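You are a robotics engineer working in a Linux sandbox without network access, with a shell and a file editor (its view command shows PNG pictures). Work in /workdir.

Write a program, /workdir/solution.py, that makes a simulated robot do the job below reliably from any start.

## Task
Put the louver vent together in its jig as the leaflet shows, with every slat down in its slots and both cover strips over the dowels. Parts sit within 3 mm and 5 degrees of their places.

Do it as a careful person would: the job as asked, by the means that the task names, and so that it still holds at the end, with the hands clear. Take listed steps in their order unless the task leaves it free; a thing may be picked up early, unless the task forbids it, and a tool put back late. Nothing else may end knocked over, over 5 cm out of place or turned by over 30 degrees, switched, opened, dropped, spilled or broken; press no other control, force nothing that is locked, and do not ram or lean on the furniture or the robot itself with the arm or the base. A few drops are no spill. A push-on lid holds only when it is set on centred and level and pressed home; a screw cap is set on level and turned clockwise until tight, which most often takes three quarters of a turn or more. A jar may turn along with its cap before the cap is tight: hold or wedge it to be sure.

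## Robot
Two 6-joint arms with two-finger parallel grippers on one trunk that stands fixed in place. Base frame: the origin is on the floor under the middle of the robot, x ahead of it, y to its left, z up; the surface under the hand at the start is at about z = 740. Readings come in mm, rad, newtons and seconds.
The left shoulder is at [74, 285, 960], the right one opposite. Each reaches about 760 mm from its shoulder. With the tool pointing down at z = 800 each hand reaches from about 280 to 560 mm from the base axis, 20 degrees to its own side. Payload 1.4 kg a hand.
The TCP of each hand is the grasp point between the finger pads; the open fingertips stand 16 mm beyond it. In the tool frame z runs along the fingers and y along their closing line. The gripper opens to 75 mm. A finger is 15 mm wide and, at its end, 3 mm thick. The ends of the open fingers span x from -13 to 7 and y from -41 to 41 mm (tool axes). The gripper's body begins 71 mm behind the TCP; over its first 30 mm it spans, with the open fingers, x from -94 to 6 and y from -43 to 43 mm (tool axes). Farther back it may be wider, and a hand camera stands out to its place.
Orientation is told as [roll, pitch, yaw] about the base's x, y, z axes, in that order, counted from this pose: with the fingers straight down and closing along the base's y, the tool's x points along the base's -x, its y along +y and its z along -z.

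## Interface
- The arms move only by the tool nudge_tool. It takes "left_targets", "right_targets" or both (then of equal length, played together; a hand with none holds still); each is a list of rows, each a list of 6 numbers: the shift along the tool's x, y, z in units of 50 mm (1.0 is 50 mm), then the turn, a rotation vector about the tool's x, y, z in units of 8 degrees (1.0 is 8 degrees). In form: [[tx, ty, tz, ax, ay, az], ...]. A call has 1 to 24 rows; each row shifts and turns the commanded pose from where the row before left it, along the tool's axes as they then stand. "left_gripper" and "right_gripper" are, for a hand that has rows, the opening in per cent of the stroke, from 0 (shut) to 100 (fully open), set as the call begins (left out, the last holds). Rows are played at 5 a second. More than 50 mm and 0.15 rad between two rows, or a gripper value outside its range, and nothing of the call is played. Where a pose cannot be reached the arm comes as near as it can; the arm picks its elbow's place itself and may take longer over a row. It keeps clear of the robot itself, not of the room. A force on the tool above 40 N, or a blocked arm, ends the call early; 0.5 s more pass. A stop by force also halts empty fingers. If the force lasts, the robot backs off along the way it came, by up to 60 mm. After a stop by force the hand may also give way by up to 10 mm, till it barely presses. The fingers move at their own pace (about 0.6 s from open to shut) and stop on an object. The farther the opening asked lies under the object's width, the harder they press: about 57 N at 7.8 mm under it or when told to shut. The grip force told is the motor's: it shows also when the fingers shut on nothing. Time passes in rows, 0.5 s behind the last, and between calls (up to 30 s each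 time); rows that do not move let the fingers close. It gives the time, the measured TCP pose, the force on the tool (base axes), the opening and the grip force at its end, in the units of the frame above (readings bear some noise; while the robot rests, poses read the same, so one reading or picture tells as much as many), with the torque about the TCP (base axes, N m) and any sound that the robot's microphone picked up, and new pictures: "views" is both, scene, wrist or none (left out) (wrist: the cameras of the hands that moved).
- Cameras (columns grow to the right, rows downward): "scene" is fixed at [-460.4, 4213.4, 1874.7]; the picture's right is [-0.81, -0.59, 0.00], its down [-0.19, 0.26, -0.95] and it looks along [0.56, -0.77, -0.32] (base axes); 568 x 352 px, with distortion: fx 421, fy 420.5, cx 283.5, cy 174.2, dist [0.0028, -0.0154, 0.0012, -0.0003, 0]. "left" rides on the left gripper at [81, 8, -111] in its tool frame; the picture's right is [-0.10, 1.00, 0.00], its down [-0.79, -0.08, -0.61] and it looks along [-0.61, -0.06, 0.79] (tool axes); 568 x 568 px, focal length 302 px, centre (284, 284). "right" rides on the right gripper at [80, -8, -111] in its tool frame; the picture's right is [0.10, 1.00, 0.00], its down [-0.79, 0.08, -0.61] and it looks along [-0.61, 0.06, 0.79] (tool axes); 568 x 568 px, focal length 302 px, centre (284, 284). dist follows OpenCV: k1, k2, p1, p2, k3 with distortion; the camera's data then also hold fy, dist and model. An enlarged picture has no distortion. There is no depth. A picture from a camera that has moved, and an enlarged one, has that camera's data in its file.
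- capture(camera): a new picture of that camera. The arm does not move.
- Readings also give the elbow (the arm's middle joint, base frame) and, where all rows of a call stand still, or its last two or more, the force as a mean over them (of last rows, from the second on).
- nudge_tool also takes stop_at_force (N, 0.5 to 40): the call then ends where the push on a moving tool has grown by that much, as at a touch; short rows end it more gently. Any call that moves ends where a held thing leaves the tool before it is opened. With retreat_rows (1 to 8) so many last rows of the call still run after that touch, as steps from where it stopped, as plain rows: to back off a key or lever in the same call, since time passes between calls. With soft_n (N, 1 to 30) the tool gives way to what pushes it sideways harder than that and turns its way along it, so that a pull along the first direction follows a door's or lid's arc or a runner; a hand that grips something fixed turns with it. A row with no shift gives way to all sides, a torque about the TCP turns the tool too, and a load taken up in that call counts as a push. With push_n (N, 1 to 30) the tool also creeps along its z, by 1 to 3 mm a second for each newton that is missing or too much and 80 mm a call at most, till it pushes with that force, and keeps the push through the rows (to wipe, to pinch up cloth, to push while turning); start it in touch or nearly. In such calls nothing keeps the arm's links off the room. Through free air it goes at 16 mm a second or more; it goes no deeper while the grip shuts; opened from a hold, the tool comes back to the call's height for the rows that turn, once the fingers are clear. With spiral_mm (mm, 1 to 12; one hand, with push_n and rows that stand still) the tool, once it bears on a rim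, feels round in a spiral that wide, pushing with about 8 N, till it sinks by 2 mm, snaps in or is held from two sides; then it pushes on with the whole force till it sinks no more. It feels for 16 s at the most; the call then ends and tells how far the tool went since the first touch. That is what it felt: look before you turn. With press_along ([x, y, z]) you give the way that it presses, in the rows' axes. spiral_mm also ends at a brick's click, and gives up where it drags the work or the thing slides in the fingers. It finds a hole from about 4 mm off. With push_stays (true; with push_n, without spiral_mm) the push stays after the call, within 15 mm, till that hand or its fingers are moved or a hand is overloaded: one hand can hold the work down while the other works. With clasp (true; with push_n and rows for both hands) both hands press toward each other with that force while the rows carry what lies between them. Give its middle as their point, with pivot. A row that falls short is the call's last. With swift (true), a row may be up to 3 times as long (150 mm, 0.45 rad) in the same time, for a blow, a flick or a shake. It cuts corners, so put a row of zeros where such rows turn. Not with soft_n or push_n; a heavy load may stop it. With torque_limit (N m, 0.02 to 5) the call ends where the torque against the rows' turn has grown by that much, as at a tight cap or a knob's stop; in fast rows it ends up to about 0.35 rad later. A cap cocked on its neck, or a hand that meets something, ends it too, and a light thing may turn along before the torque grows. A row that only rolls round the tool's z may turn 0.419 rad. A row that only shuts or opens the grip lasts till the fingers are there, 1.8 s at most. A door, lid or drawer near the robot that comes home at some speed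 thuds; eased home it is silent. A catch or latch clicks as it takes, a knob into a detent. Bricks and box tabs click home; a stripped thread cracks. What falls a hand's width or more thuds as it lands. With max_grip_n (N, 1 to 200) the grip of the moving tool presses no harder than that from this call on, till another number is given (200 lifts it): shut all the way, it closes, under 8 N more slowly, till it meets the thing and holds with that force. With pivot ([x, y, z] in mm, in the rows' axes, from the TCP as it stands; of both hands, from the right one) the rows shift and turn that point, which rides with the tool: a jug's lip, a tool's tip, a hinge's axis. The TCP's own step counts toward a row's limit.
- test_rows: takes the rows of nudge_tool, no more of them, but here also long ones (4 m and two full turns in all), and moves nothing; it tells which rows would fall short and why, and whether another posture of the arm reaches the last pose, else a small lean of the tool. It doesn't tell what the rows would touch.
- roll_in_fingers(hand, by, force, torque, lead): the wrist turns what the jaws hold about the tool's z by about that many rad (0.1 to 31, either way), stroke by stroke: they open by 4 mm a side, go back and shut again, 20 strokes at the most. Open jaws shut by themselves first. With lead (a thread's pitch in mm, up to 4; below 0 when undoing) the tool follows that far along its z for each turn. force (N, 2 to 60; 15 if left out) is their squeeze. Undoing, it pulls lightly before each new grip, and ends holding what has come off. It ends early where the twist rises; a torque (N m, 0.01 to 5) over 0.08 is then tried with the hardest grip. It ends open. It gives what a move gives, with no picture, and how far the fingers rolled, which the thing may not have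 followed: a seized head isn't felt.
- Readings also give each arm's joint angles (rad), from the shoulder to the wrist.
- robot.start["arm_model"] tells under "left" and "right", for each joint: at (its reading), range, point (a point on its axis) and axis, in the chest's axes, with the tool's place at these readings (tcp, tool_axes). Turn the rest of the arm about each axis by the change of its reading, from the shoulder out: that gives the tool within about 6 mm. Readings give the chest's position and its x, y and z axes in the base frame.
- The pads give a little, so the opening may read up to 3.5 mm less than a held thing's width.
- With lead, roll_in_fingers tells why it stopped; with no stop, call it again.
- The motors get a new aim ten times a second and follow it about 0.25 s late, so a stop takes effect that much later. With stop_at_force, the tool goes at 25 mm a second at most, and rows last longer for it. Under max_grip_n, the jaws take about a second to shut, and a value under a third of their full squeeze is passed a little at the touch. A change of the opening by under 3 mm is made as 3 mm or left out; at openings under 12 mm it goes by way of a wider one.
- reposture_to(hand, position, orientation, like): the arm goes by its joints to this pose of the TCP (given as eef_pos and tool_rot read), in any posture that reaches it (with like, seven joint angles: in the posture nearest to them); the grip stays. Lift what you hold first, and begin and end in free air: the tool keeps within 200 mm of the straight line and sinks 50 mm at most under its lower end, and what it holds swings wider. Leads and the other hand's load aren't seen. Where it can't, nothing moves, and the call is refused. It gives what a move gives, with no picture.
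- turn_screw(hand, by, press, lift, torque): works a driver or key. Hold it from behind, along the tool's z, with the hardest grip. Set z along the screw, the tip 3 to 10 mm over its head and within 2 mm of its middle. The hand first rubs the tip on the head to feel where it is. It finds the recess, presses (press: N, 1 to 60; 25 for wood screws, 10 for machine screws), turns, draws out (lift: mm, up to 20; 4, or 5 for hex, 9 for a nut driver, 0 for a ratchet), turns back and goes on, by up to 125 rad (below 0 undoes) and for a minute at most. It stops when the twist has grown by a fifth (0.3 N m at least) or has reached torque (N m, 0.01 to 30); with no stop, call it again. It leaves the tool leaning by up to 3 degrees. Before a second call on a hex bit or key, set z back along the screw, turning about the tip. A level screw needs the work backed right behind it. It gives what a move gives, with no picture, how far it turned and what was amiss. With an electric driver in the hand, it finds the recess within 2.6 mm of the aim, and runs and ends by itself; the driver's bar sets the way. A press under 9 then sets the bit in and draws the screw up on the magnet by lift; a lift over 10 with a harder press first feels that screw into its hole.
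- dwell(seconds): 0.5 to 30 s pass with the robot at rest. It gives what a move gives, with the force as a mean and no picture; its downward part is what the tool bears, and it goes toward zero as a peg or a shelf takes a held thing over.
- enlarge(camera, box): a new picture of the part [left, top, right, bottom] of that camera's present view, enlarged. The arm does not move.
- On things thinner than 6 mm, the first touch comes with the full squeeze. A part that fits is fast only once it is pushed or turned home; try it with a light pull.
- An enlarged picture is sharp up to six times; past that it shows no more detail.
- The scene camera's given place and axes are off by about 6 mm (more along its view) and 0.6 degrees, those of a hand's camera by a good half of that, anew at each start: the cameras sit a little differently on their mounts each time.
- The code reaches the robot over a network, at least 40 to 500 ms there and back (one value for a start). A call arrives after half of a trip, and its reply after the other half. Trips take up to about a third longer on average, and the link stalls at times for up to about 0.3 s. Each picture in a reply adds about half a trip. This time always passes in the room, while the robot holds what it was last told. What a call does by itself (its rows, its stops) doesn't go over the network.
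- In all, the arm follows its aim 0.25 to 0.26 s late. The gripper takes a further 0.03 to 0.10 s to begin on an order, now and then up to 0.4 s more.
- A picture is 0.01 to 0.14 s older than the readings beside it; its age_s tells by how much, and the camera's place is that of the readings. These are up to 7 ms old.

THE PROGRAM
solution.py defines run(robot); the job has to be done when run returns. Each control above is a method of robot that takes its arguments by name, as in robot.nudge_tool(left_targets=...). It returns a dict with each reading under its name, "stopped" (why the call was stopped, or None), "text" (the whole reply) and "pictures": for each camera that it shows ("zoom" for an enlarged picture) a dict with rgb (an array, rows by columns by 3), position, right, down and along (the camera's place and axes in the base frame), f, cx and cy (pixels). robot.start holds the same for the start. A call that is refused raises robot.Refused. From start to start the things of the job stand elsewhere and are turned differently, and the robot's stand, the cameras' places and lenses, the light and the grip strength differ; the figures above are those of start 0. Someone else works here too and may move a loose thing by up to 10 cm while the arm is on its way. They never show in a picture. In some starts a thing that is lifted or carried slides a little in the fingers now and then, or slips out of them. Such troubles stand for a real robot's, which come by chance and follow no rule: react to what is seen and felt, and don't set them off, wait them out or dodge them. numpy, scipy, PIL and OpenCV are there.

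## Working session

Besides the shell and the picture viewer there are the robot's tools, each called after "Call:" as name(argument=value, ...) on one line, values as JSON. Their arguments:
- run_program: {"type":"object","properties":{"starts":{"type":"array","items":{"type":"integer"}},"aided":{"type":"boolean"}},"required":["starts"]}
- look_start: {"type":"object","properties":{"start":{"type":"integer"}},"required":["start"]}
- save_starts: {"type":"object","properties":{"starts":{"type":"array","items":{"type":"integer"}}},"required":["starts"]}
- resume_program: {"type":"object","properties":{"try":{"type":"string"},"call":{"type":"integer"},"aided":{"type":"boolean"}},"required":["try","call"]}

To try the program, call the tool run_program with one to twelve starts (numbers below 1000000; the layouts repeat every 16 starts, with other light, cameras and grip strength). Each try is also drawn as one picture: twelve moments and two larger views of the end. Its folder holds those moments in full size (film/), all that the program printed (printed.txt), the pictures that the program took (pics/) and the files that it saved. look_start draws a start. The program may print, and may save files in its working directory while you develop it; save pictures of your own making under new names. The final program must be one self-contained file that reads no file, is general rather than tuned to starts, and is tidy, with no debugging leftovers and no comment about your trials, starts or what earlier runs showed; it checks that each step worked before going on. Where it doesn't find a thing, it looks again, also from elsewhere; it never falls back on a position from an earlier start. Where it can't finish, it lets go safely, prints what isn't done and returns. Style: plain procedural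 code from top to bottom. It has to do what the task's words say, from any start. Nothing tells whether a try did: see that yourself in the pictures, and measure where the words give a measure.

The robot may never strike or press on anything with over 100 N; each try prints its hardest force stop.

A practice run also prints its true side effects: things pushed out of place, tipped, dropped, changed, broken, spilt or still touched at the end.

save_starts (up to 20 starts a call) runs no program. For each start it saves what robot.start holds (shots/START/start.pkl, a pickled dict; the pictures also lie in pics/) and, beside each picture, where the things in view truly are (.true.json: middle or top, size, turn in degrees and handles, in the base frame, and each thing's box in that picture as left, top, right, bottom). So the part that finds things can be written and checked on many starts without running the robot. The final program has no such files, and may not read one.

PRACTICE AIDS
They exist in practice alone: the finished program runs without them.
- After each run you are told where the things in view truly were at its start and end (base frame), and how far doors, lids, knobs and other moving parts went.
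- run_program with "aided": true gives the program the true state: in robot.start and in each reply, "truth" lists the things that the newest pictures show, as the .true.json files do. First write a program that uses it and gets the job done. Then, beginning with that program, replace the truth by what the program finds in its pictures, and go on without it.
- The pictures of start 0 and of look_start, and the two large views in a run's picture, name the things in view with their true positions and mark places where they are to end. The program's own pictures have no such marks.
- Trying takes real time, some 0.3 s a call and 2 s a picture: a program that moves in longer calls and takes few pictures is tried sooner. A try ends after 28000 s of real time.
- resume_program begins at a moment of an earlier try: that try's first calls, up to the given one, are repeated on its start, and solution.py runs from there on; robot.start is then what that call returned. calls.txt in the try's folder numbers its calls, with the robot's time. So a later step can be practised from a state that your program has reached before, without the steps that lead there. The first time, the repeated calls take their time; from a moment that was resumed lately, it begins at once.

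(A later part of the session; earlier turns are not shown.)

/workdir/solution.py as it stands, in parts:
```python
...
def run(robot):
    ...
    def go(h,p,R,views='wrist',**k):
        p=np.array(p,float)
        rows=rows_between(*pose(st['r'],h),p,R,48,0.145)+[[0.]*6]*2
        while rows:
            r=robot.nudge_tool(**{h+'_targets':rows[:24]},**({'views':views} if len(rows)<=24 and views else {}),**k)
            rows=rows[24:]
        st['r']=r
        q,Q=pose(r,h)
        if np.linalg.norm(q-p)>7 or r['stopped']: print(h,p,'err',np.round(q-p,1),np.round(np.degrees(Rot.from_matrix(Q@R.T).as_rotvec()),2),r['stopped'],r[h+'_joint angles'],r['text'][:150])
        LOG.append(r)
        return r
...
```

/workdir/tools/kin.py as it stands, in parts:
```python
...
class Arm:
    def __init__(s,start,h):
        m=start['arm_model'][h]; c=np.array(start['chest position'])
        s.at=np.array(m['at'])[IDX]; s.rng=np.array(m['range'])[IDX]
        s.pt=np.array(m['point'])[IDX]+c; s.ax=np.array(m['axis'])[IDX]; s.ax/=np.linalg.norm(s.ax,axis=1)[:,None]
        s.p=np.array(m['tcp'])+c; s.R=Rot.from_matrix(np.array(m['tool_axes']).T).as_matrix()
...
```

View /workdir/view/a.jpg

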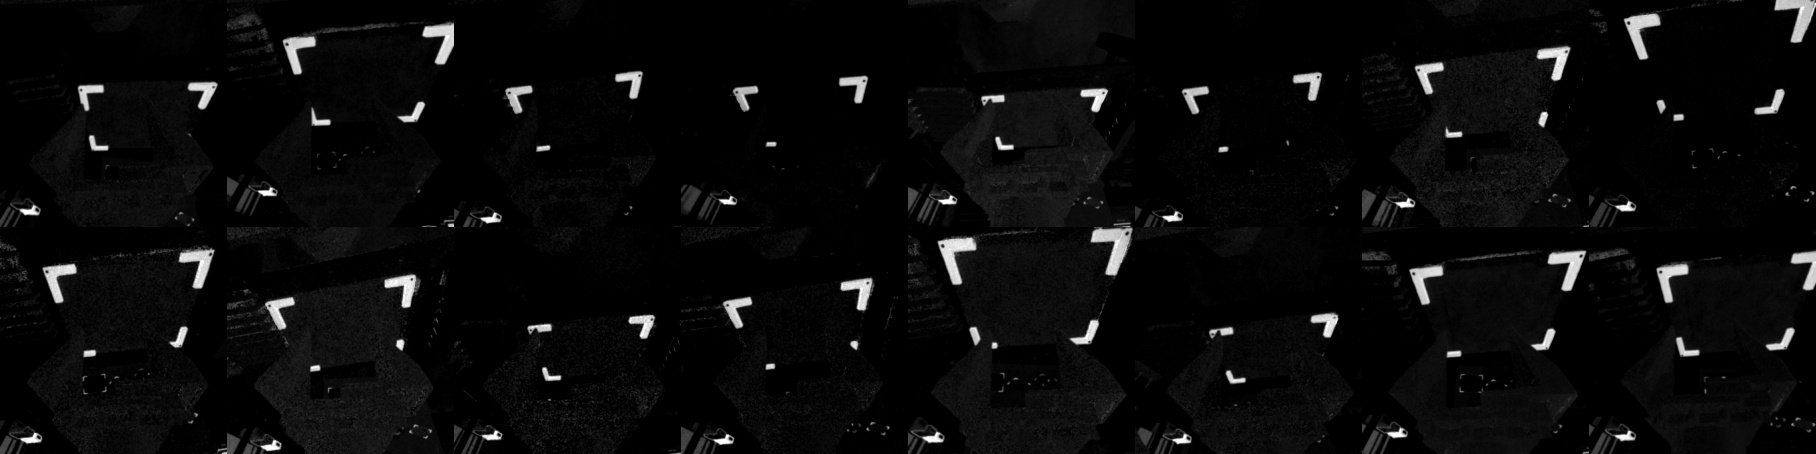

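View /workdir/view/b.jpg

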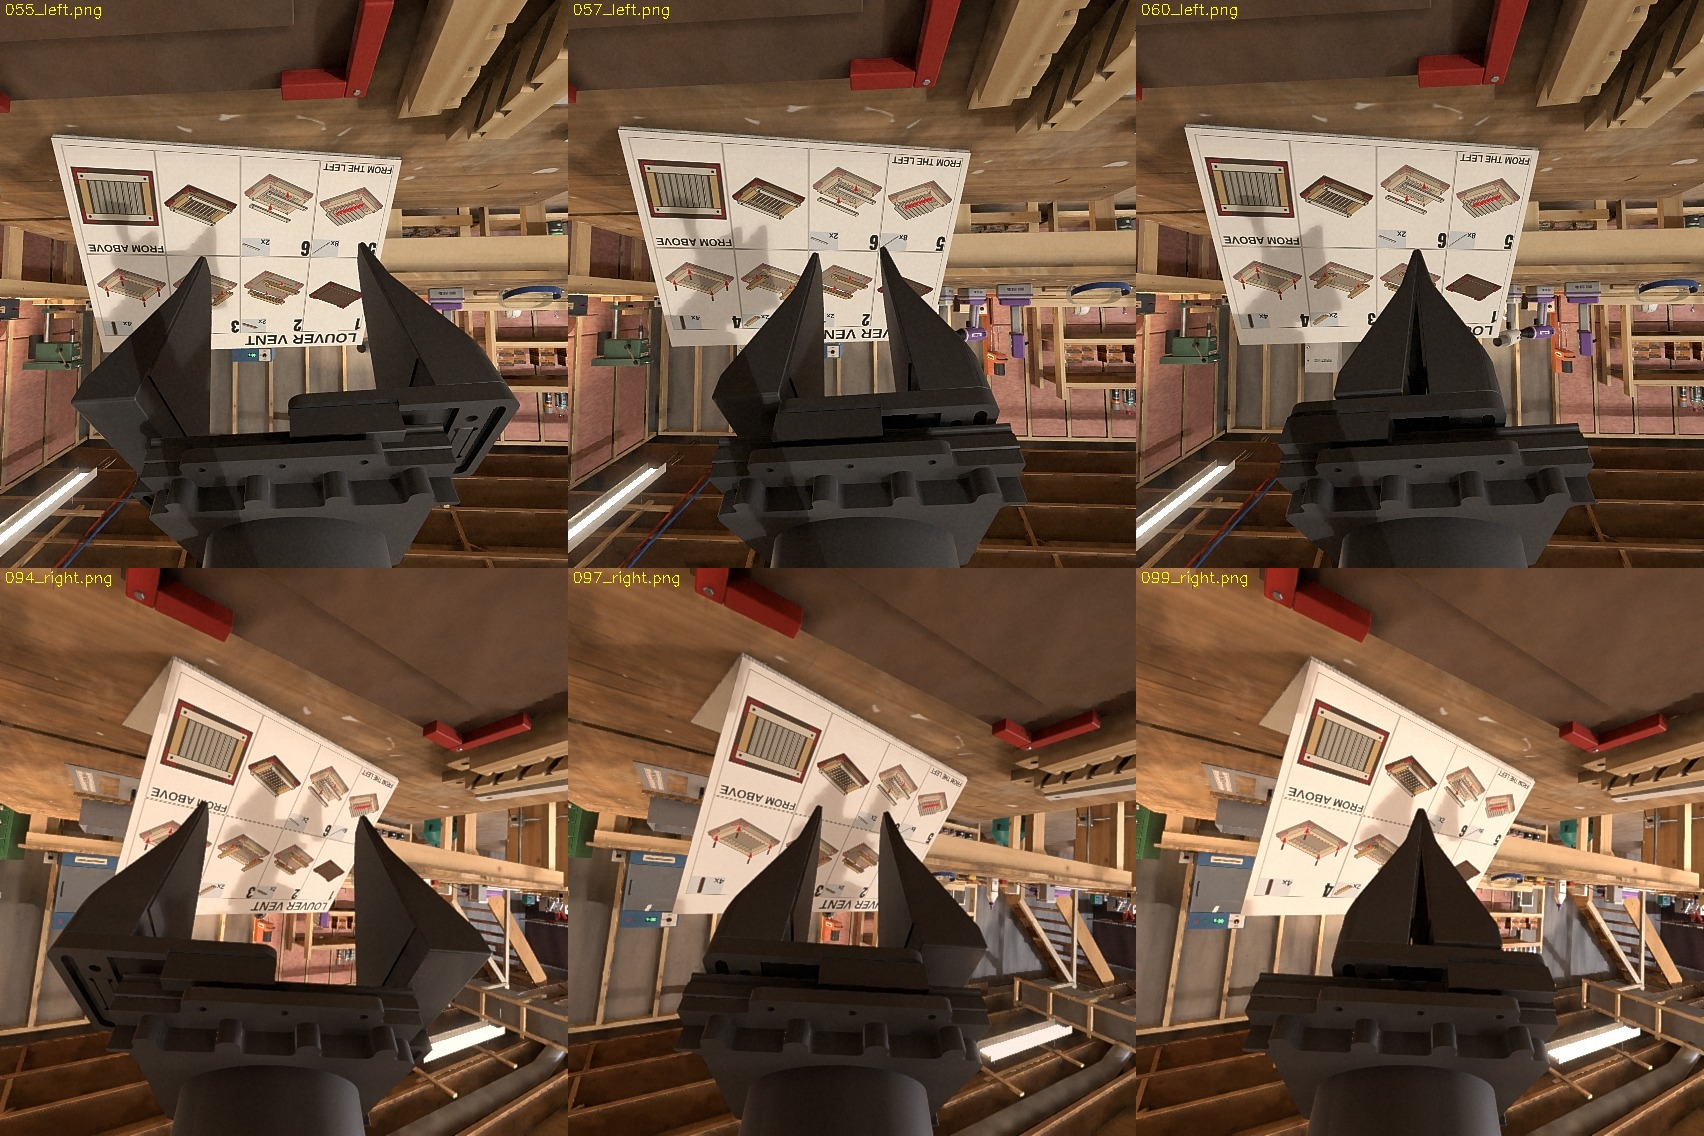

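```bash
cd /workdir; cat > tools/vis.py <<'EOF'
import numpy as np, cv2, pickle
from scipy.spatial.transform import Rotation as Rot
from scipy.spatial import ConvexHull
from scipy.ndimage import gaussian_filter1d
def unit(v): v=np.asarray(v,float); return v/np.linalg.norm(v,axis=-1,keepdims=True)
def frame(p=(0,0,0),R=np.eye(3)):
    T=np.eye(4);T[:3,:3]=R;T[:3,3]=p;return T
def turn(v): return Rot.from_rotvec(v).as_matrix()
def flat(x,y,z,yaw): return frame((x,y,z),turn([0,0,yaw]))
def inv(T): return frame(-T[:3,:3].T@T[:3,3],T[:3,:3].T)
def put(T,P): return np.asarray(P,float)@T[:3,:3].T+T[:3,3]
def twist(d): return frame(d[:3],turn(d[3:]))
def untwist(T): return np.r_[T[:3,3],Rot.from_matrix(T[:3,:3]).as_rotvec()]
def hull(V):
    E=ConvexHull(np.array(V,float)).equations
    return E[np.unique(np.round(E,4),axis=0,return_index=True)[1]]
def box(x0,x1,y0,y1,z0,z1): return hull([(x,y,z) for x in (x0,x1) for y in (y0,y1) for z in (z0,z1)])
def prism(xz,y0,y1): return hull([(x,y,z) for x,z in xz for y in (y0,y1)])
def line(a,b,n,w=1.):
    a,b=np.array(a,float),np.array(b,float)
    t=(np.arange(n)+.5)/n
    t=t*(1-2/max(np.linalg.norm(b-a),4))+1/max(np.linalg.norm(b-a),4)
    return np.c_[a+t[:,None]*(b-a),np.tile(unit(b-a),(n,1)),np.full(n,w)]
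def loop(pts,ns,w=1.): return np.vstack([line(pts[i],pts[(i+1)%len(pts)],ns[i],w) for i in range(len(pts)) if ns[i]])
def ring(c,r,n=12,w=1.):
    t=np.arange(n)*2*np.pi/n
    return np.c_[np.array(c)+r*np.c_[np.cos(t),np.sin(t),0*t],-np.sin(t),np.cos(t),0*t,np.full(n,w)]
G=dict(hb=12.,ax=121.,ay=169.,lw=16.,lx=44.,ly=44.,lh=12.,px=81.,py=129.,ph=3.,bx=140.,by=188.,
       s0=-88.,pitch=28.,sw=9.,sd=10.,slant=35.,sz=-16.,sh=130.,lap=0.,hr=5.6,hx=149.,
       rsh=82.,rhx=101.,rhr=5.6,cr=6.,cx=149.,len=168.,wid=19.)
def jig_model(G):
    E=[];S=[]
    hb,ax,ay,w,lx,ly,lh=[G[k] for k in 'hb ax ay lw lx ly lh'.split()]
    for sx in (-1,1):
        for sy in (-1,1):
            o=[(ax,ay),(ax-lx,ay),(ax-lx,ay+w),(ax+w,ay+w),(ax+w,ay-ly),(ax,ay-ly)]
            for z in (hb,hb+lh): E.append(loop([(sx*x,sy*y,z) for x,y in o],[6,3,8,8,3,6]))
            for x,y in o[1:]: E.append(line((sx*x,sy*y,hb),(sx*x,sy*y,hb+lh),2))
            S+=[box(sx*(ax-lx),sx*(ax+w),sy*ay,sy*(ay+w),hb,hb+lh),box(sx*ax,sx*(ax+w),sy*(ay-ly),sy*(ay+w),hb,hb+lh)]
    px,py=G['px'],G['py']
    E.append(loop([(px,py,hb+G['ph']),(-px,py,hb+G['ph']),(-px,-py,hb+G['ph']),(px,-py,hb+G['ph'])],[10,16,10,16],.5))
    px,py=G['bx'],G['by']
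    E.append(loop([(px,py,hb),(-px,py,hb),(-px,-py,hb),(px,-py,hb)],[10,16,10,16],.5))
    return np.vstack(E),S
def stile_model(G,side):
    L,W,sh,lap=G['len'],G['wid'],G['sh'],G['lap']
    t=np.tan(np.radians(G['slant']));yi=W-G['sd'];zb=G['sz']
    E=[line((-sh,-W,19),(sh,-W,19),26),line((-L,-W,-19),(L,-W,-19),16,.5),line((-L,W,-19),(L,W,-19),16,.5)]
    for s in (-1,1):
        E+=[line((s*sh,-W,19),(s*sh,W,19),6),loop([(s*sh,-W,lap),(s*L,-W,lap),(s*L,W,lap),(s*sh,W,lap)],[5,6,5,0]),ring((s*G['hx'],0,lap),G['hr'])]
        for y in (-W,W): E+=[line((s*sh,y,lap),(s*sh,y,19),3),line((s*L,y,-19),(s*L,y,lap),3)]
    S=[box(-L,L,-W,yi,-19,lap),box(-sh,sh,-W,yi,-19,19),box(-L,L,-W,W,-19,zb),box(-L,-sh,-W,W,-19,lap),box(sh,L,-W,W,-19,lap)]
    prev=(-sh,-sh)
    for k in range(8):
        a=G['s0']+k*G['pitch']-G['sw']/2;b=a+G['sw'];d=(19-zb)*t
        E+=[line((prev[0],W,19),(a,W,19),3),loop([(a,W,19),(a,yi,19),(b,yi,19),(b,W,19)],[2,2,2,0]),line((a,W,19),(a-d,W,zb),4),line((b,W,19),(b-d,W,zb),4),line((a-d,W,zb),(b-d,W,zb),1)]
        S.append(prism([(prev[0],19),(a,19),(a-d,zb),(prev[1],zb)],yi,W));prev=(b,b-d)
    E.append(line((prev[0],W,19),(sh,W,19),3));S.append(prism([(prev[0],19),(sh,19),(sh,zb),(prev[1],zb)],yi,W))
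    E=np.vstack(E);E[:,[1,4]]*=side
    return E,[s*[1,side,1,1] for s in S]
def rail_model(G):
    sh=G['rsh']
    E=[loop([(120,19,19),(-120,19,19),(-120,-19,19),(120,-19,19)],[24,6,24,6])]
    for s in (-1,1):
        E+=[ring((s*G['rhx'],0,19),G['rhr']),loop([(s*sh,-19,0),(s*120,-19,0),(s*120,19,0),(s*sh,19,0)],[4,4,4,0]),line((-sh,s*19,-19),(sh,s*19,-19),10,.5)]
        for y in (-19,19): E+=[line((s*sh,y,0),(s*sh,y,-19),3),line((s*120,y,19),(s*120,y,0),3)]
    return np.vstack(E),[box(-120,120,-19,19,0,19),box(-sh,sh,-19,19,-19,19)]
def bar_model(a,b,c,n):
    E=[loop([(a,b,z),(-a,b,z),(-a,-b,z),(a,-b,z)],[n,max(2,int(b/3))]*2) for z in (c,-c)]
    E+=[line((x,y,-c),(x,y,c),max(2,int(c/3))) for x in (-a,a) for y in (-b,b)]
    return np.vstack(E),[box(-a,a,-b,b,-c,c)]
def strip_model(G):
    E,S=bar_model(168,17,6,28)
    return np.vstack([E]+[ring((s*G['cx'],0,6),G['cr']) for s in (-1,1)]),S
def blocked(C,P,solids,shrink=.3):
    """True where the sight line from C to P passes through a solid."""
    hit=np.zeros(len(P),bool);D=P-C
    for E in solids:
        num=-(E[:,:3]@C+E[:,3]+shrink);den=D@E[:,:3].T
        with np.errstate(divide='ignore',invalid='ignore'): t=num/den
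        lo=np.where(den<0,t,0).max(1);hi=np.where(den>=0,t,1).min(1)
        hit|=lo<np.minimum(hi,1)
    return hit
def view_of(pic):
    M=Rot.from_matrix(np.c_[pic['right'],pic['down'],pic['along']]).as_matrix()
    im=np.log(pic['rgb'].astype(np.float32)+12)
    return dict(T=frame(pic['position'],M),f=pic['f'],c=np.array([pic['cx'],pic['cy']])-.5,im=im,rgb=pic['rgb'])
def project(v,Pc): return v['f']*Pc[:,:2]/np.maximum(Pc[:,2:],1)+v['c']
def sample(im,uv):
    s=uv.shape[:-1];uv=uv.reshape(s[0],-1,2).astype(np.float32)
    return cv2.remap(im,uv[...,0],uv[...,1],cv2.INTER_LINEAR,borderMode=cv2.BORDER_REPLICATE).reshape(s+im.shape[2:])
def hand_mask(pic,hand,width):
    """rough mask"""
    m=np.zeros((568,568),np.uint8)
    pts=np.array([(205,240),(222,262),(222,385),(280,385),(352,380),(352,240),(372,235),(505,372),(535,405),(470,500),(430,568),(150,568),(100,470),(45,395),(60,360)])
    cv2.fillPoly(m,[pts],1)
    if pic['f']>310:
        k=pic['f']/301.9
        m=cv2.warpAffine(m,np.array([[k,0,pic['cx']-284*k],[0,k,pic['cy']-284*k]]),(568,568))
    return m
def edge_points(v,Tc,things,own):
    """visible edge samples of things[own] for camera Tc; things: list of (T,(E,S))"""
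    T,(E,S)=things[own]
    P=put(T,E[:,:3]);Ci=inv(Tc);Pc=put(Ci,P);uv=project(v,Pc)
    ok=(Pc[:,2]>30)&(uv>4).all(1)&(uv<563).all(1)
    ok[ok]=v['mask'][uv[ok,1].astype(int),uv[ok,0].astype(int)]==0
    for T2,(E2,S2) in things:
        if ok.any(): ok[ok]=~blocked(put(inv(T2),Tc[:3,3]),put(inv(T2),P[ok]),S2)
    idx=np.flatnonzero(ok)
    Pc=Pc[idx];uv=uv[idx]
    tan=project(v,Pc+.5*E[idx,3:6]@(Ci@T)[:3,:3].T)-uv
    ln=np.linalg.norm(tan,axis=1);good=ln>.12*.5*v['f']/Pc[:,2]
    tan=tan[good]/ln[good,None]
    return idx[good],Pc[good],uv[good],np.c_[-tan[:,1],tan[:,0]]
def jacobian(v,Pc,n):
    """shift along n, in pixels, for a twist of the points in camera axes"""
    g=np.c_[n,-(n*Pc[:,:2]).sum(1)/Pc[:,2]]*v['f']/Pc[:,2:]
    return np.c_[g,np.cross(Pc,g)]
def profiles(im,uv,n,reach,sig=.9):
    d=np.arange(-reach-3,reach+3.1,.5)
    t=np.c_[n[:,1],-n[:,0]]
    pr=sum(sample(im,uv[:,None]+s*t[:,None]+d[None,:,None]*n[:,None]) for s in (-1.5,0,1.5))/3
    g=gaussian_filter1d(pr,sig*2,axis=1,order=1)[:,6:-6]*2
    return np.sqrt((g*g).reshape(len(uv),g.shape[1],-1).mean(2))
def peaks(g,reach,k=4,floor=.012):
    top=np.zeros_like(g);m=(g[:,1:-1]>g[:,:-2])&(g[:,1:-1]>=g[:,2:])&(g[:,1:-1]>floor)
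    top[:,1:-1]=np.where(m,g[:,1:-1],0)
    j=np.clip(np.argsort(-top,axis=1)[:,:k],1,g.shape[1]-2);i=np.arange(len(g))[:,None]
    a,b,c=g[i,j-1],g[i,j],g[i,j+1]
    off=(j+np.clip(.5*(a-c)/np.minimum(a-2*b+c,-1e-9),-.5,.5))*.5-reach
    s=top[i,j]
    return off,s*s/(s*s+.04**2)
def soft(off,w,d,sig):
    e=w*np.exp(-.5*((off-d[:,None])/sig)**2)
    tot=e.sum(1)
    return (e*off).sum(1)/np.maximum(tot,1e-12),tot/(tot+.15)
def draw(v,Tc,things,scale=1,mask=False):
    im=cv2.resize(v['rgb'][...,::-1].copy(),None,fx=scale,fy=scale,interpolation=cv2.INTER_CUBIC)
    for k in range(len(things)):
        idx,Pc,uv,n=edge_points(v,Tc,things,k)
        for p,q in zip((uv+.5)*scale-.5,n):
            t=np.array([q[1],-q[0]])*1.2*scale
            cv2.line(im,tuple(((p-t)*16).astype(int)),tuple(((p+t)*16).astype(int)),(0,255,0),1,cv2.LINE_AA,4)
    return im
EOF
cat > tools/cal1.py <<'EOF'
import sys; sys.path.insert(0,'tools')
from vis import *
from scipy.spatial import cKDTree
from scipy.optimize import least_squares
def redness(v):
    r,g,b=cv2.split(cv2.GaussianBlur(v['im'],(0,0),.7)); return r-2*g+b
def frames(run):
    L=pickle.load(open(f'runs/{run}/log.pkl','rb'));out=[];last=None
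    for r in L:
        if 'left_eef_pos' in r: last=r
        for c,p in r.get('pictures',{}).items():
            h=c if c!='zoom' else out[-1]['hand']
            v=view_of(p);v['hand']=h;v['r']=last;v['mask']=hand_mask(p,h,75);v['truth']=r.get('truth');out.append(v)
    return out
def red_pts(v):
    m=(redness(v)>.4)&(v['mask']==0);yy,xx=np.nonzero(m)
    uv=np.c_[xx,yy][::5].astype(float)
    return np.c_[(uv-v['c'])/v['f'],np.ones(len(uv))]
def ldist(P):
    x,y=np.abs(P[:,0]),np.abs(P[:,1])
    def bd(x0,x1,y0,y1): return np.hypot(np.maximum(0,np.maximum(x0-x,x-x1)),np.maximum(0,np.maximum(y0-y,y-y1)))
    return np.minimum(bd(77,137,172,182),bd(124,134,125,185))
def hit(T,D,z):
    d=D@T[:3,:3].T;t=(z-T[2,3])/np.minimum(d[:,2],-1e-3);return T[:3,3]+t[:,None]*d
if __name__=='__main__':
  for run in ['005_start0','005_start16','005_start32']:
    F=frames(run)
    for v in F: v['D']=red_pts(v)
    def res(x):
        J=inv(flat(x[0],x[1],0,x[2]));o=[]
        for v in F:
            d=x[3:9] if v['hand']=='left' else x[9:15]
            P=put(J,hit(v['T']@twist(d),v['D'],760));o.append(np.minimum(ldist(P),100))
        return np.r_[np.concatenate(o),x[3:6],x[9:12]]
    x=np.r_[420,80,0,np.zeros(12)]
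    for s in (20,8,3): x=least_squares(res,x,loss='cauchy',f_scale=s,x_scale=[1,1,.003]+[1,1,1,.003,.003,.003]*2,max_nfev=25).x
    print(run,np.round(x[:2]),np.degrees(x[2]),np.round(x[3:6]),np.round(np.degrees(x[6:9]),1),np.round(x[9:12]),np.round(np.degrees(x[12:15]),1),np.median(res(x)))
    J=flat(x[0],x[1],740,x[2]);Ts=[]
    for v in F:
        T0=v['T']@twist(x[3:9] if v['hand']=='left' else x[9:15])
        def r1(d): return np.r_[np.minimum(ldist(put(inv(J),hit(T0@twist(d),v['D'],760))),100),d[:3]*1.5,d[3:]*300]
        d=np.zeros(6)
        for s in (10,3): d=least_squares(r1,d,loss='cauchy',f_scale=s,x_scale=[1,1,1,.003,.003,.003],max_nfev=25).x
        Ts.append(T0@twist(d))
    pickle.dump((J,Ts),open(f'runs/{run}/init.pkl','wb'))
  cv2.imwrite('view/a.jpg',np.hstack([draw(F[k],Ts[k],[(J,jig_model(G))]) for k in (3,15,50)]))
EOF
python3 tools/cal1.py
```

```text
005_start0 [465. 126.] 0.275997271132153 [-0. -0.  2.] [ 0.8  1.3 -3.6] [-3.  7.  1.] [ 2.4  0.5 -0.7] 3.5686783226269654
005_start16 [465. 126.] 0.3026126642065747 [ 1.  2. -1.] [ 1.1  1.6 -3.5] [-1. 11.  2.] [ 3.  0. -1.] 3.5463261767395977
005_start32 [464. 125.] 0.33252568346379524 [ 4. -0. -3.] [ 1.2  1.4 -3.6] [1. 8. 2.] [ 3.  -0.5 -0.8] 3.6726017476893302
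```

View /workdir/view/a.jpg

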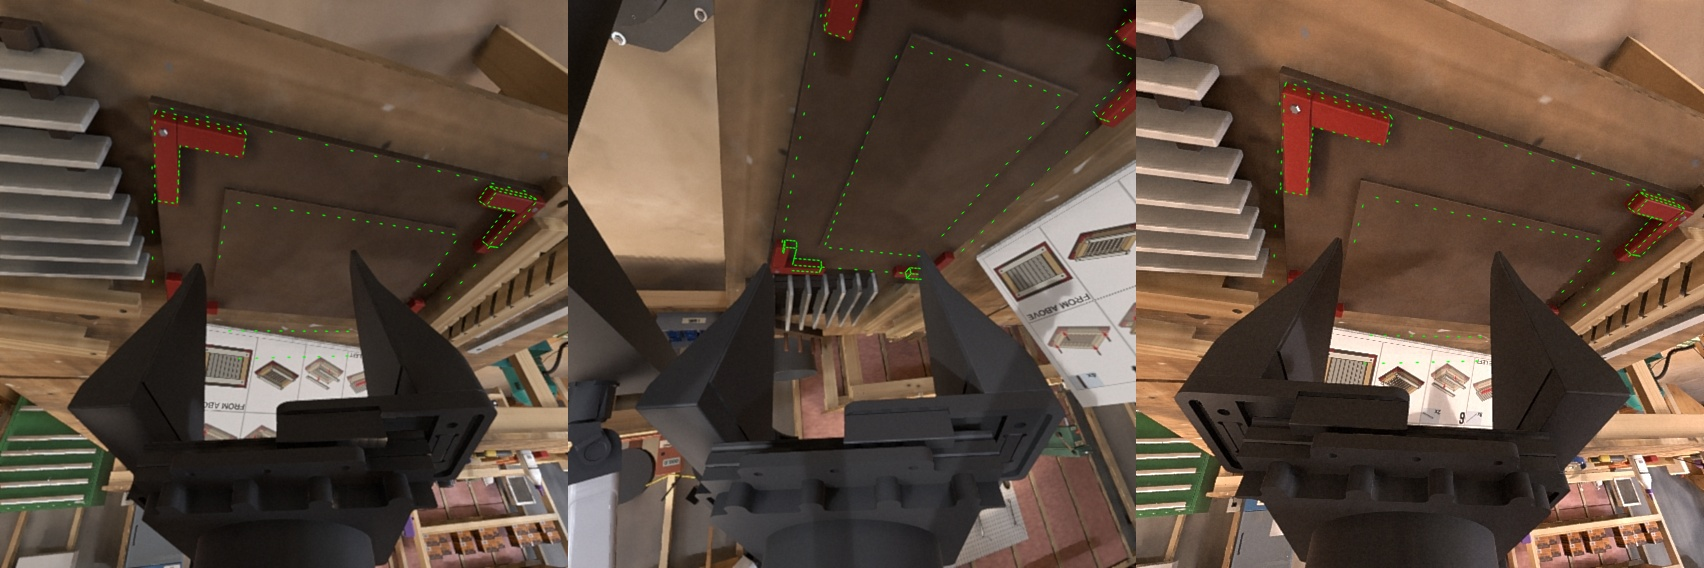

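```bash
cd /workdir; cat >> tools/vis.py <<'EOF'
def search(off,w,wt,J,root,reach,rng,n=500):
    """best twist within the prior root@N(0,1), by annealed sampling of the linearised edge score"""
    A=(J@root).astype(np.float32);m=A.shape[1];grid=np.arange(-reach,reach+.1,.5,dtype=np.float32)
    base=np.arange(len(A))*(len(grid)+2)
    spread=float(np.sqrt((A*A).sum(1).mean()))
    Z=rng.standard_normal((4*n,m));Z[0]=0
    sig=max(spread/3,1.)
    while True:
        table=np.pad((w[:,:,None]*np.exp(-.5*((off[:,:,None]-grid)/sig)**2)).max(1)*wt[:,None],((0,0),(1,1))).astype(np.float32).ravel()
        for _ in range(2):
            k=np.clip(np.rint((Z.astype(np.float32)@A.T+reach)*2).astype(np.int32)+1,0,len(grid)+1)
            score=table[k+base].sum(1)-1.*(Z*Z).sum(1)
            best=Z[np.argsort(-score)[:n//20]]
            step=np.linalg.cholesky(np.linalg.inv(A.T@A/len(A)/sig**2*m/2+np.eye(m)*4))
            Z=np.repeat(best,20,0)+rng.standard_normal((n//20*20,m))@step.T*rng.uniform(.2,1.2,(n//20*20,1));Z[::20]=best
        if sig<=1.: return root@best[0]
        sig=max(sig/1.7,1.)
EOF
cat > tools/cal2.py <<'EOF'
import sys,json; sys.path.insert(0,'tools')
from cal1 import *
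import vis
rng=np.random.default_rng(0)
def models(G):
    return dict(jig=jig_model(G),sA=stile_model(G,1),sB=stile_model(G,-1),rail=rail_model(G),strip=strip_model(G),slat=bar_model(91.5,3,18,16))
G.update(ax=122,ay=170,lx=48,ly=48,px=83,py=131)
try: G.update(json.load(open('tools/G.json')))
except Exception: pass
runs=['005_start16','005_start32']
F=[]
for run in runs:
    f=frames(run);J,Ts=pickle.load(open(f'runs/{run}/init.pkl','rb'))
    for v,T in zip(f,Ts):
        v['Tc']=T;v['run']=run
    F+=f
r=np.radians
obj=[['jig',J],['sA',flat(470,347,759,r(6))],['sB',flat(518,438,759,r(-3))],['rail',flat(579,-222,759,r(-93))],['rail',flat(713,-287,759,r(75))],['strip',flat(470,503,746,0)],['strip',flat(543,595,746,r(-9))]]
for k in range(8): obj.append(['slat',flat(311.2+27.8*k,-199+3.3*k,766,r(-83.2))])
prior=[o[1].copy() for o in obj]
try:
    Tcs,obj=pickle.load(open('tools/cal2.pkl','rb'))
    for v,T in zip(F,Tcs): v['Tc']=T
except Exception: pass
keys=[k for k in G if k not in('len','wid')]
def gather(v,things,reach):
    out=[]
    for k in range(len(things)):
        idx,Pc,uv,n=edge_points(v,v['Tc'],things,k)
        if len(idx)<5: continue
        off,w=peaks(profiles(v['im'],uv,n,reach),reach,6 if reach>8 else 3)
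        out.append((k,idx,Pc,n,off,w,things[k][1][0][idx,6]))
    return out
for it,mode in enumerate(sys.argv[1]):
    M=models(G);things=[(T,M[n]) for n,T in obj]
    if mode in 'SR':
        for v in F:
            reach=24 if mode=='S' else 10
            g=gather(v,things,reach)
            Jm=np.vstack([jacobian(v,a[2],a[3]) for a in g])
            d=search(np.vstack([a[4] for a in g]),np.vstack([a[5] for a in g]),np.concatenate([a[6] for a in g]),Jm,np.diag([4,4,4,.02,.02,.02])*(1 if mode=='S' else .5),reach,rng)
            v['Tc']=v['Tc']@inv(twist(d))
        continue
    sig={'a':3,'b':1.8,'c':1.,'d':.6}[mode]
    dM=[models({**G,k:G[k]+.1}) for k in keys]
    ng=len(keys);no=3*len(obj);N=ng+no+6*len(F);H=np.zeros((N,N));b=np.zeros(N);tot=0;cnt=0;rs=[]
    for fi,v in enumerate(F):
        Ci=inv(v['Tc']);sup=0;nn=0
        for k,idx,Pc,n,off,w,wt in gather(v,things,8):
            Jc=jacobian(v,Pc,n);T=obj[k][1];R=(Ci@T)[:3,:3];E=M[obj[k][0]][0]
            Jg=np.stack([(((m[obj[k][0]][0][idx,:3]-E[idx,:3])/.1)@R.T*Jc[:,:3]).sum(1) for m in dM],1)
            gl=Jc[:,:3]@R;Jo=np.c_[gl[:,:2],np.cross(E[idx,:3],gl)[:,2]]
            d,c=soft(off,w,np.zeros(len(idx)),sig);W=c*wt/sig**2
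            cols=np.r_[np.arange(ng),ng+3*k+np.arange(3),ng+no+6*fi+np.arange(6)];A=np.c_[Jg,Jo,Jc]
            H[np.ix_(cols,cols)]+=A.T@(A*W[:,None]);b[cols]+=A.T@(W*d);sup+=c.sum();nn+=len(c);rs.append(d[c>.5])
        v['sup']=sup/nn;s=slice(ng+no+6*fi,ng+no+6*fi+6);v['H']=H[s,s].copy()
        H[s,s]+=np.diag(1/np.array([5,5,5,.02,.02,.02])**2)
    H[:ng,:ng]+=np.eye(ng)/4
    for k in range(len(obj)):
        s=slice(ng+3*k,ng+3*k+3);Wp=np.diag(1/np.array([.3,.3,.005] if k else [20,20,.1])**2)
        H[s,s]+=Wp;b[s]+=Wp@untwist(inv(obj[k][1])@prior[k])[[0,1,5]]
    x=np.linalg.solve(H,b)*1.4
    for j,k in enumerate(keys): G[k]+=x[j]
    for k in range(len(obj)): d=x[ng+3*k:ng+3*k+3];obj[k][1]=obj[k][1]@flat(d[0],d[1],0,d[2])
    for fi,v in enumerate(F): v['Tc']=v['Tc']@inv(twist(x[ng+no+6*fi:ng+no+6*fi+6]))
    print(mode,round(np.mean([v['sup'] for v in F]),3),np.concatenate(rs).std().round(3),end='; ')
print({k:round(float(x),2) for k,x in G.items()});print(np.round([v['sup'] for v in F],2))
json.dump(G,open('tools/G.json','w'));pickle.dump(([v['Tc'] for v in F],obj),open('tools/cal2.pkl','wb'))
pickle.dump([{k:v[k] for k in ('Tc','T','hand','run','sup','H','f')}|{'q':v['r'][v['hand']+'_joint angles'],'r':{k:x for k,x in v['r'].items() if k not in('pictures','truth')}} for v in F],open('tools/poses.pkl','wb'))
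M=models(G);things=[(T,M[n]) for n,T in obj]
cv2.imwrite('view/a.jpg',np.vstack([np.hstack([draw(F[k],F[k]['Tc'],things) for k in ks]) for ks in ((3,15,50),(32,35,34))]))
EOF
rm -f tools/G.json tools/cal2.pkl; time python3 tools/cal2.py SaaaRaabbRbbcc
```

```text
Traceback (most recent call last):
  File "/workdir/tools/cal2.py", line 40, in <module>
    Jm=np.vstack([jacobian(v,a[2],a[3]) for a in g])
ValueError: need at least one array to concatenate

real	0m2.968s
user	0m3.854s
sys	0m0.710s
```

View /workdir/view/a.jpg

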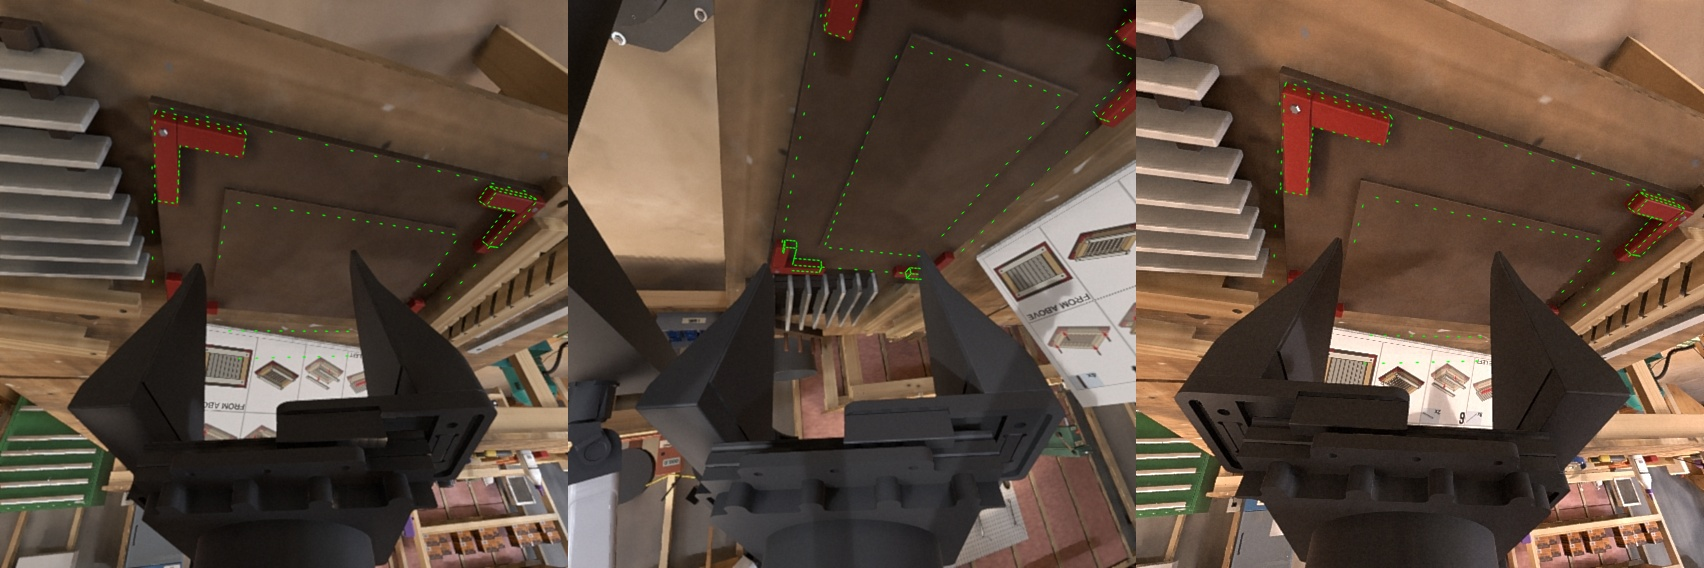

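```bash
cd /workdir; python3 - <<'EOF'
s=open('tools/cal2.py').read()
s=s.replace("            Jm=np.vstack","            if not g: continue\n            Jm=np.vstack").replace("sup/nn","sup/max(nn,1)")
open('tools/cal2.py','w').write(s)
EOF
export OMP_NUM_THREADS=1 OPENBLAS_NUM_THREADS=1; time python3 tools/cal2.py SaaaRaabbRbbcc
```

```text
a 0.714 1.362; a 0.723 1.327; a 0.722 1.306; a 0.728 1.283; a 0.73 1.243; b 0.659 0.961; b 0.661 0.933; b 0.66 0.905; b 0.664 0.882; c 0.562 0.669; c 0.563 0.652; {'hb': 11.76, 'ax': 121.28, 'ay': 169.85, 'lw': 16.92, 'lx': 50.39, 'ly': 50.54, 'lh': 12.76, 'px': 82.04, 'py': 129.58, 'ph': 2.78, 'bx': 142.41, 'by': 190.58, 's0': -93.1, 'pitch': 29.79, 'sw': 2.65, 'sd': 9.29, 'slant': 36.01, 'sz': -18.34, 'sh': 130.24, 'lap': -0.08, 'hr': 3.73, 'hx': 148.91, 'rsh': 82.49, 'rhx': 102.17, 'rhr': 3.19, 'cr': 4.2, 'cx': 149.54, 'len': 168.0, 'wid': 19.0}
[0.79 0.47 0.66 0.53 0.79 0.8  0.79 0.79 0.59 0.4  0.8  0.6  0.81 0.71
 0.8  0.78 0.77 0.51 0.68 0.57 0.46 0.8  0.44 0.78 0.8  0.49 0.45 0.39
 0.47 0.52 0.48 0.78 0.32 0.3  0.42 0.   0.43 0.54 0.   0.   0.   0.
 0.   0.49 0.49 0.46 0.55 0.77 0.55 0.77 0.5  0.49 0.77 0.78 0.79 0.72
 0.17 0.77 0.78 0.78 0.79 0.76 0.76 0.77 0.78 0.74 0.73 0.54 0.48 0.51
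 0.5  0.5  0.75 0.47 0.59 0.48 0.75 0.68 0.77 0.77 0.54 0.41 0.68 0.66
 0.78 0.77 0.77 0.75 0.69 0.45 0.54 0.45 0.4  0.78 0.36 0.76 0.77 0.41
 0.43 0.26 0.43 0.43 0.45 0.76 0.29 0.42 0.62 0.26 0.18 0.5  0.   0.41
 0.   0.   0.   0.51 0.5  0.45 0.75 0.76 0.57 0.78 0.51 0.5  0.77 0.78
 0.8  0.67 0.22 0.77 0.78 0.78 0.55 0.65 0.75 0.78 0.78 0.76 0.72 0.49
 0.53 0.5  0.5  0.5 ]
real	0m53.634s
user	0m52.582s
sys	0m0.727s
```

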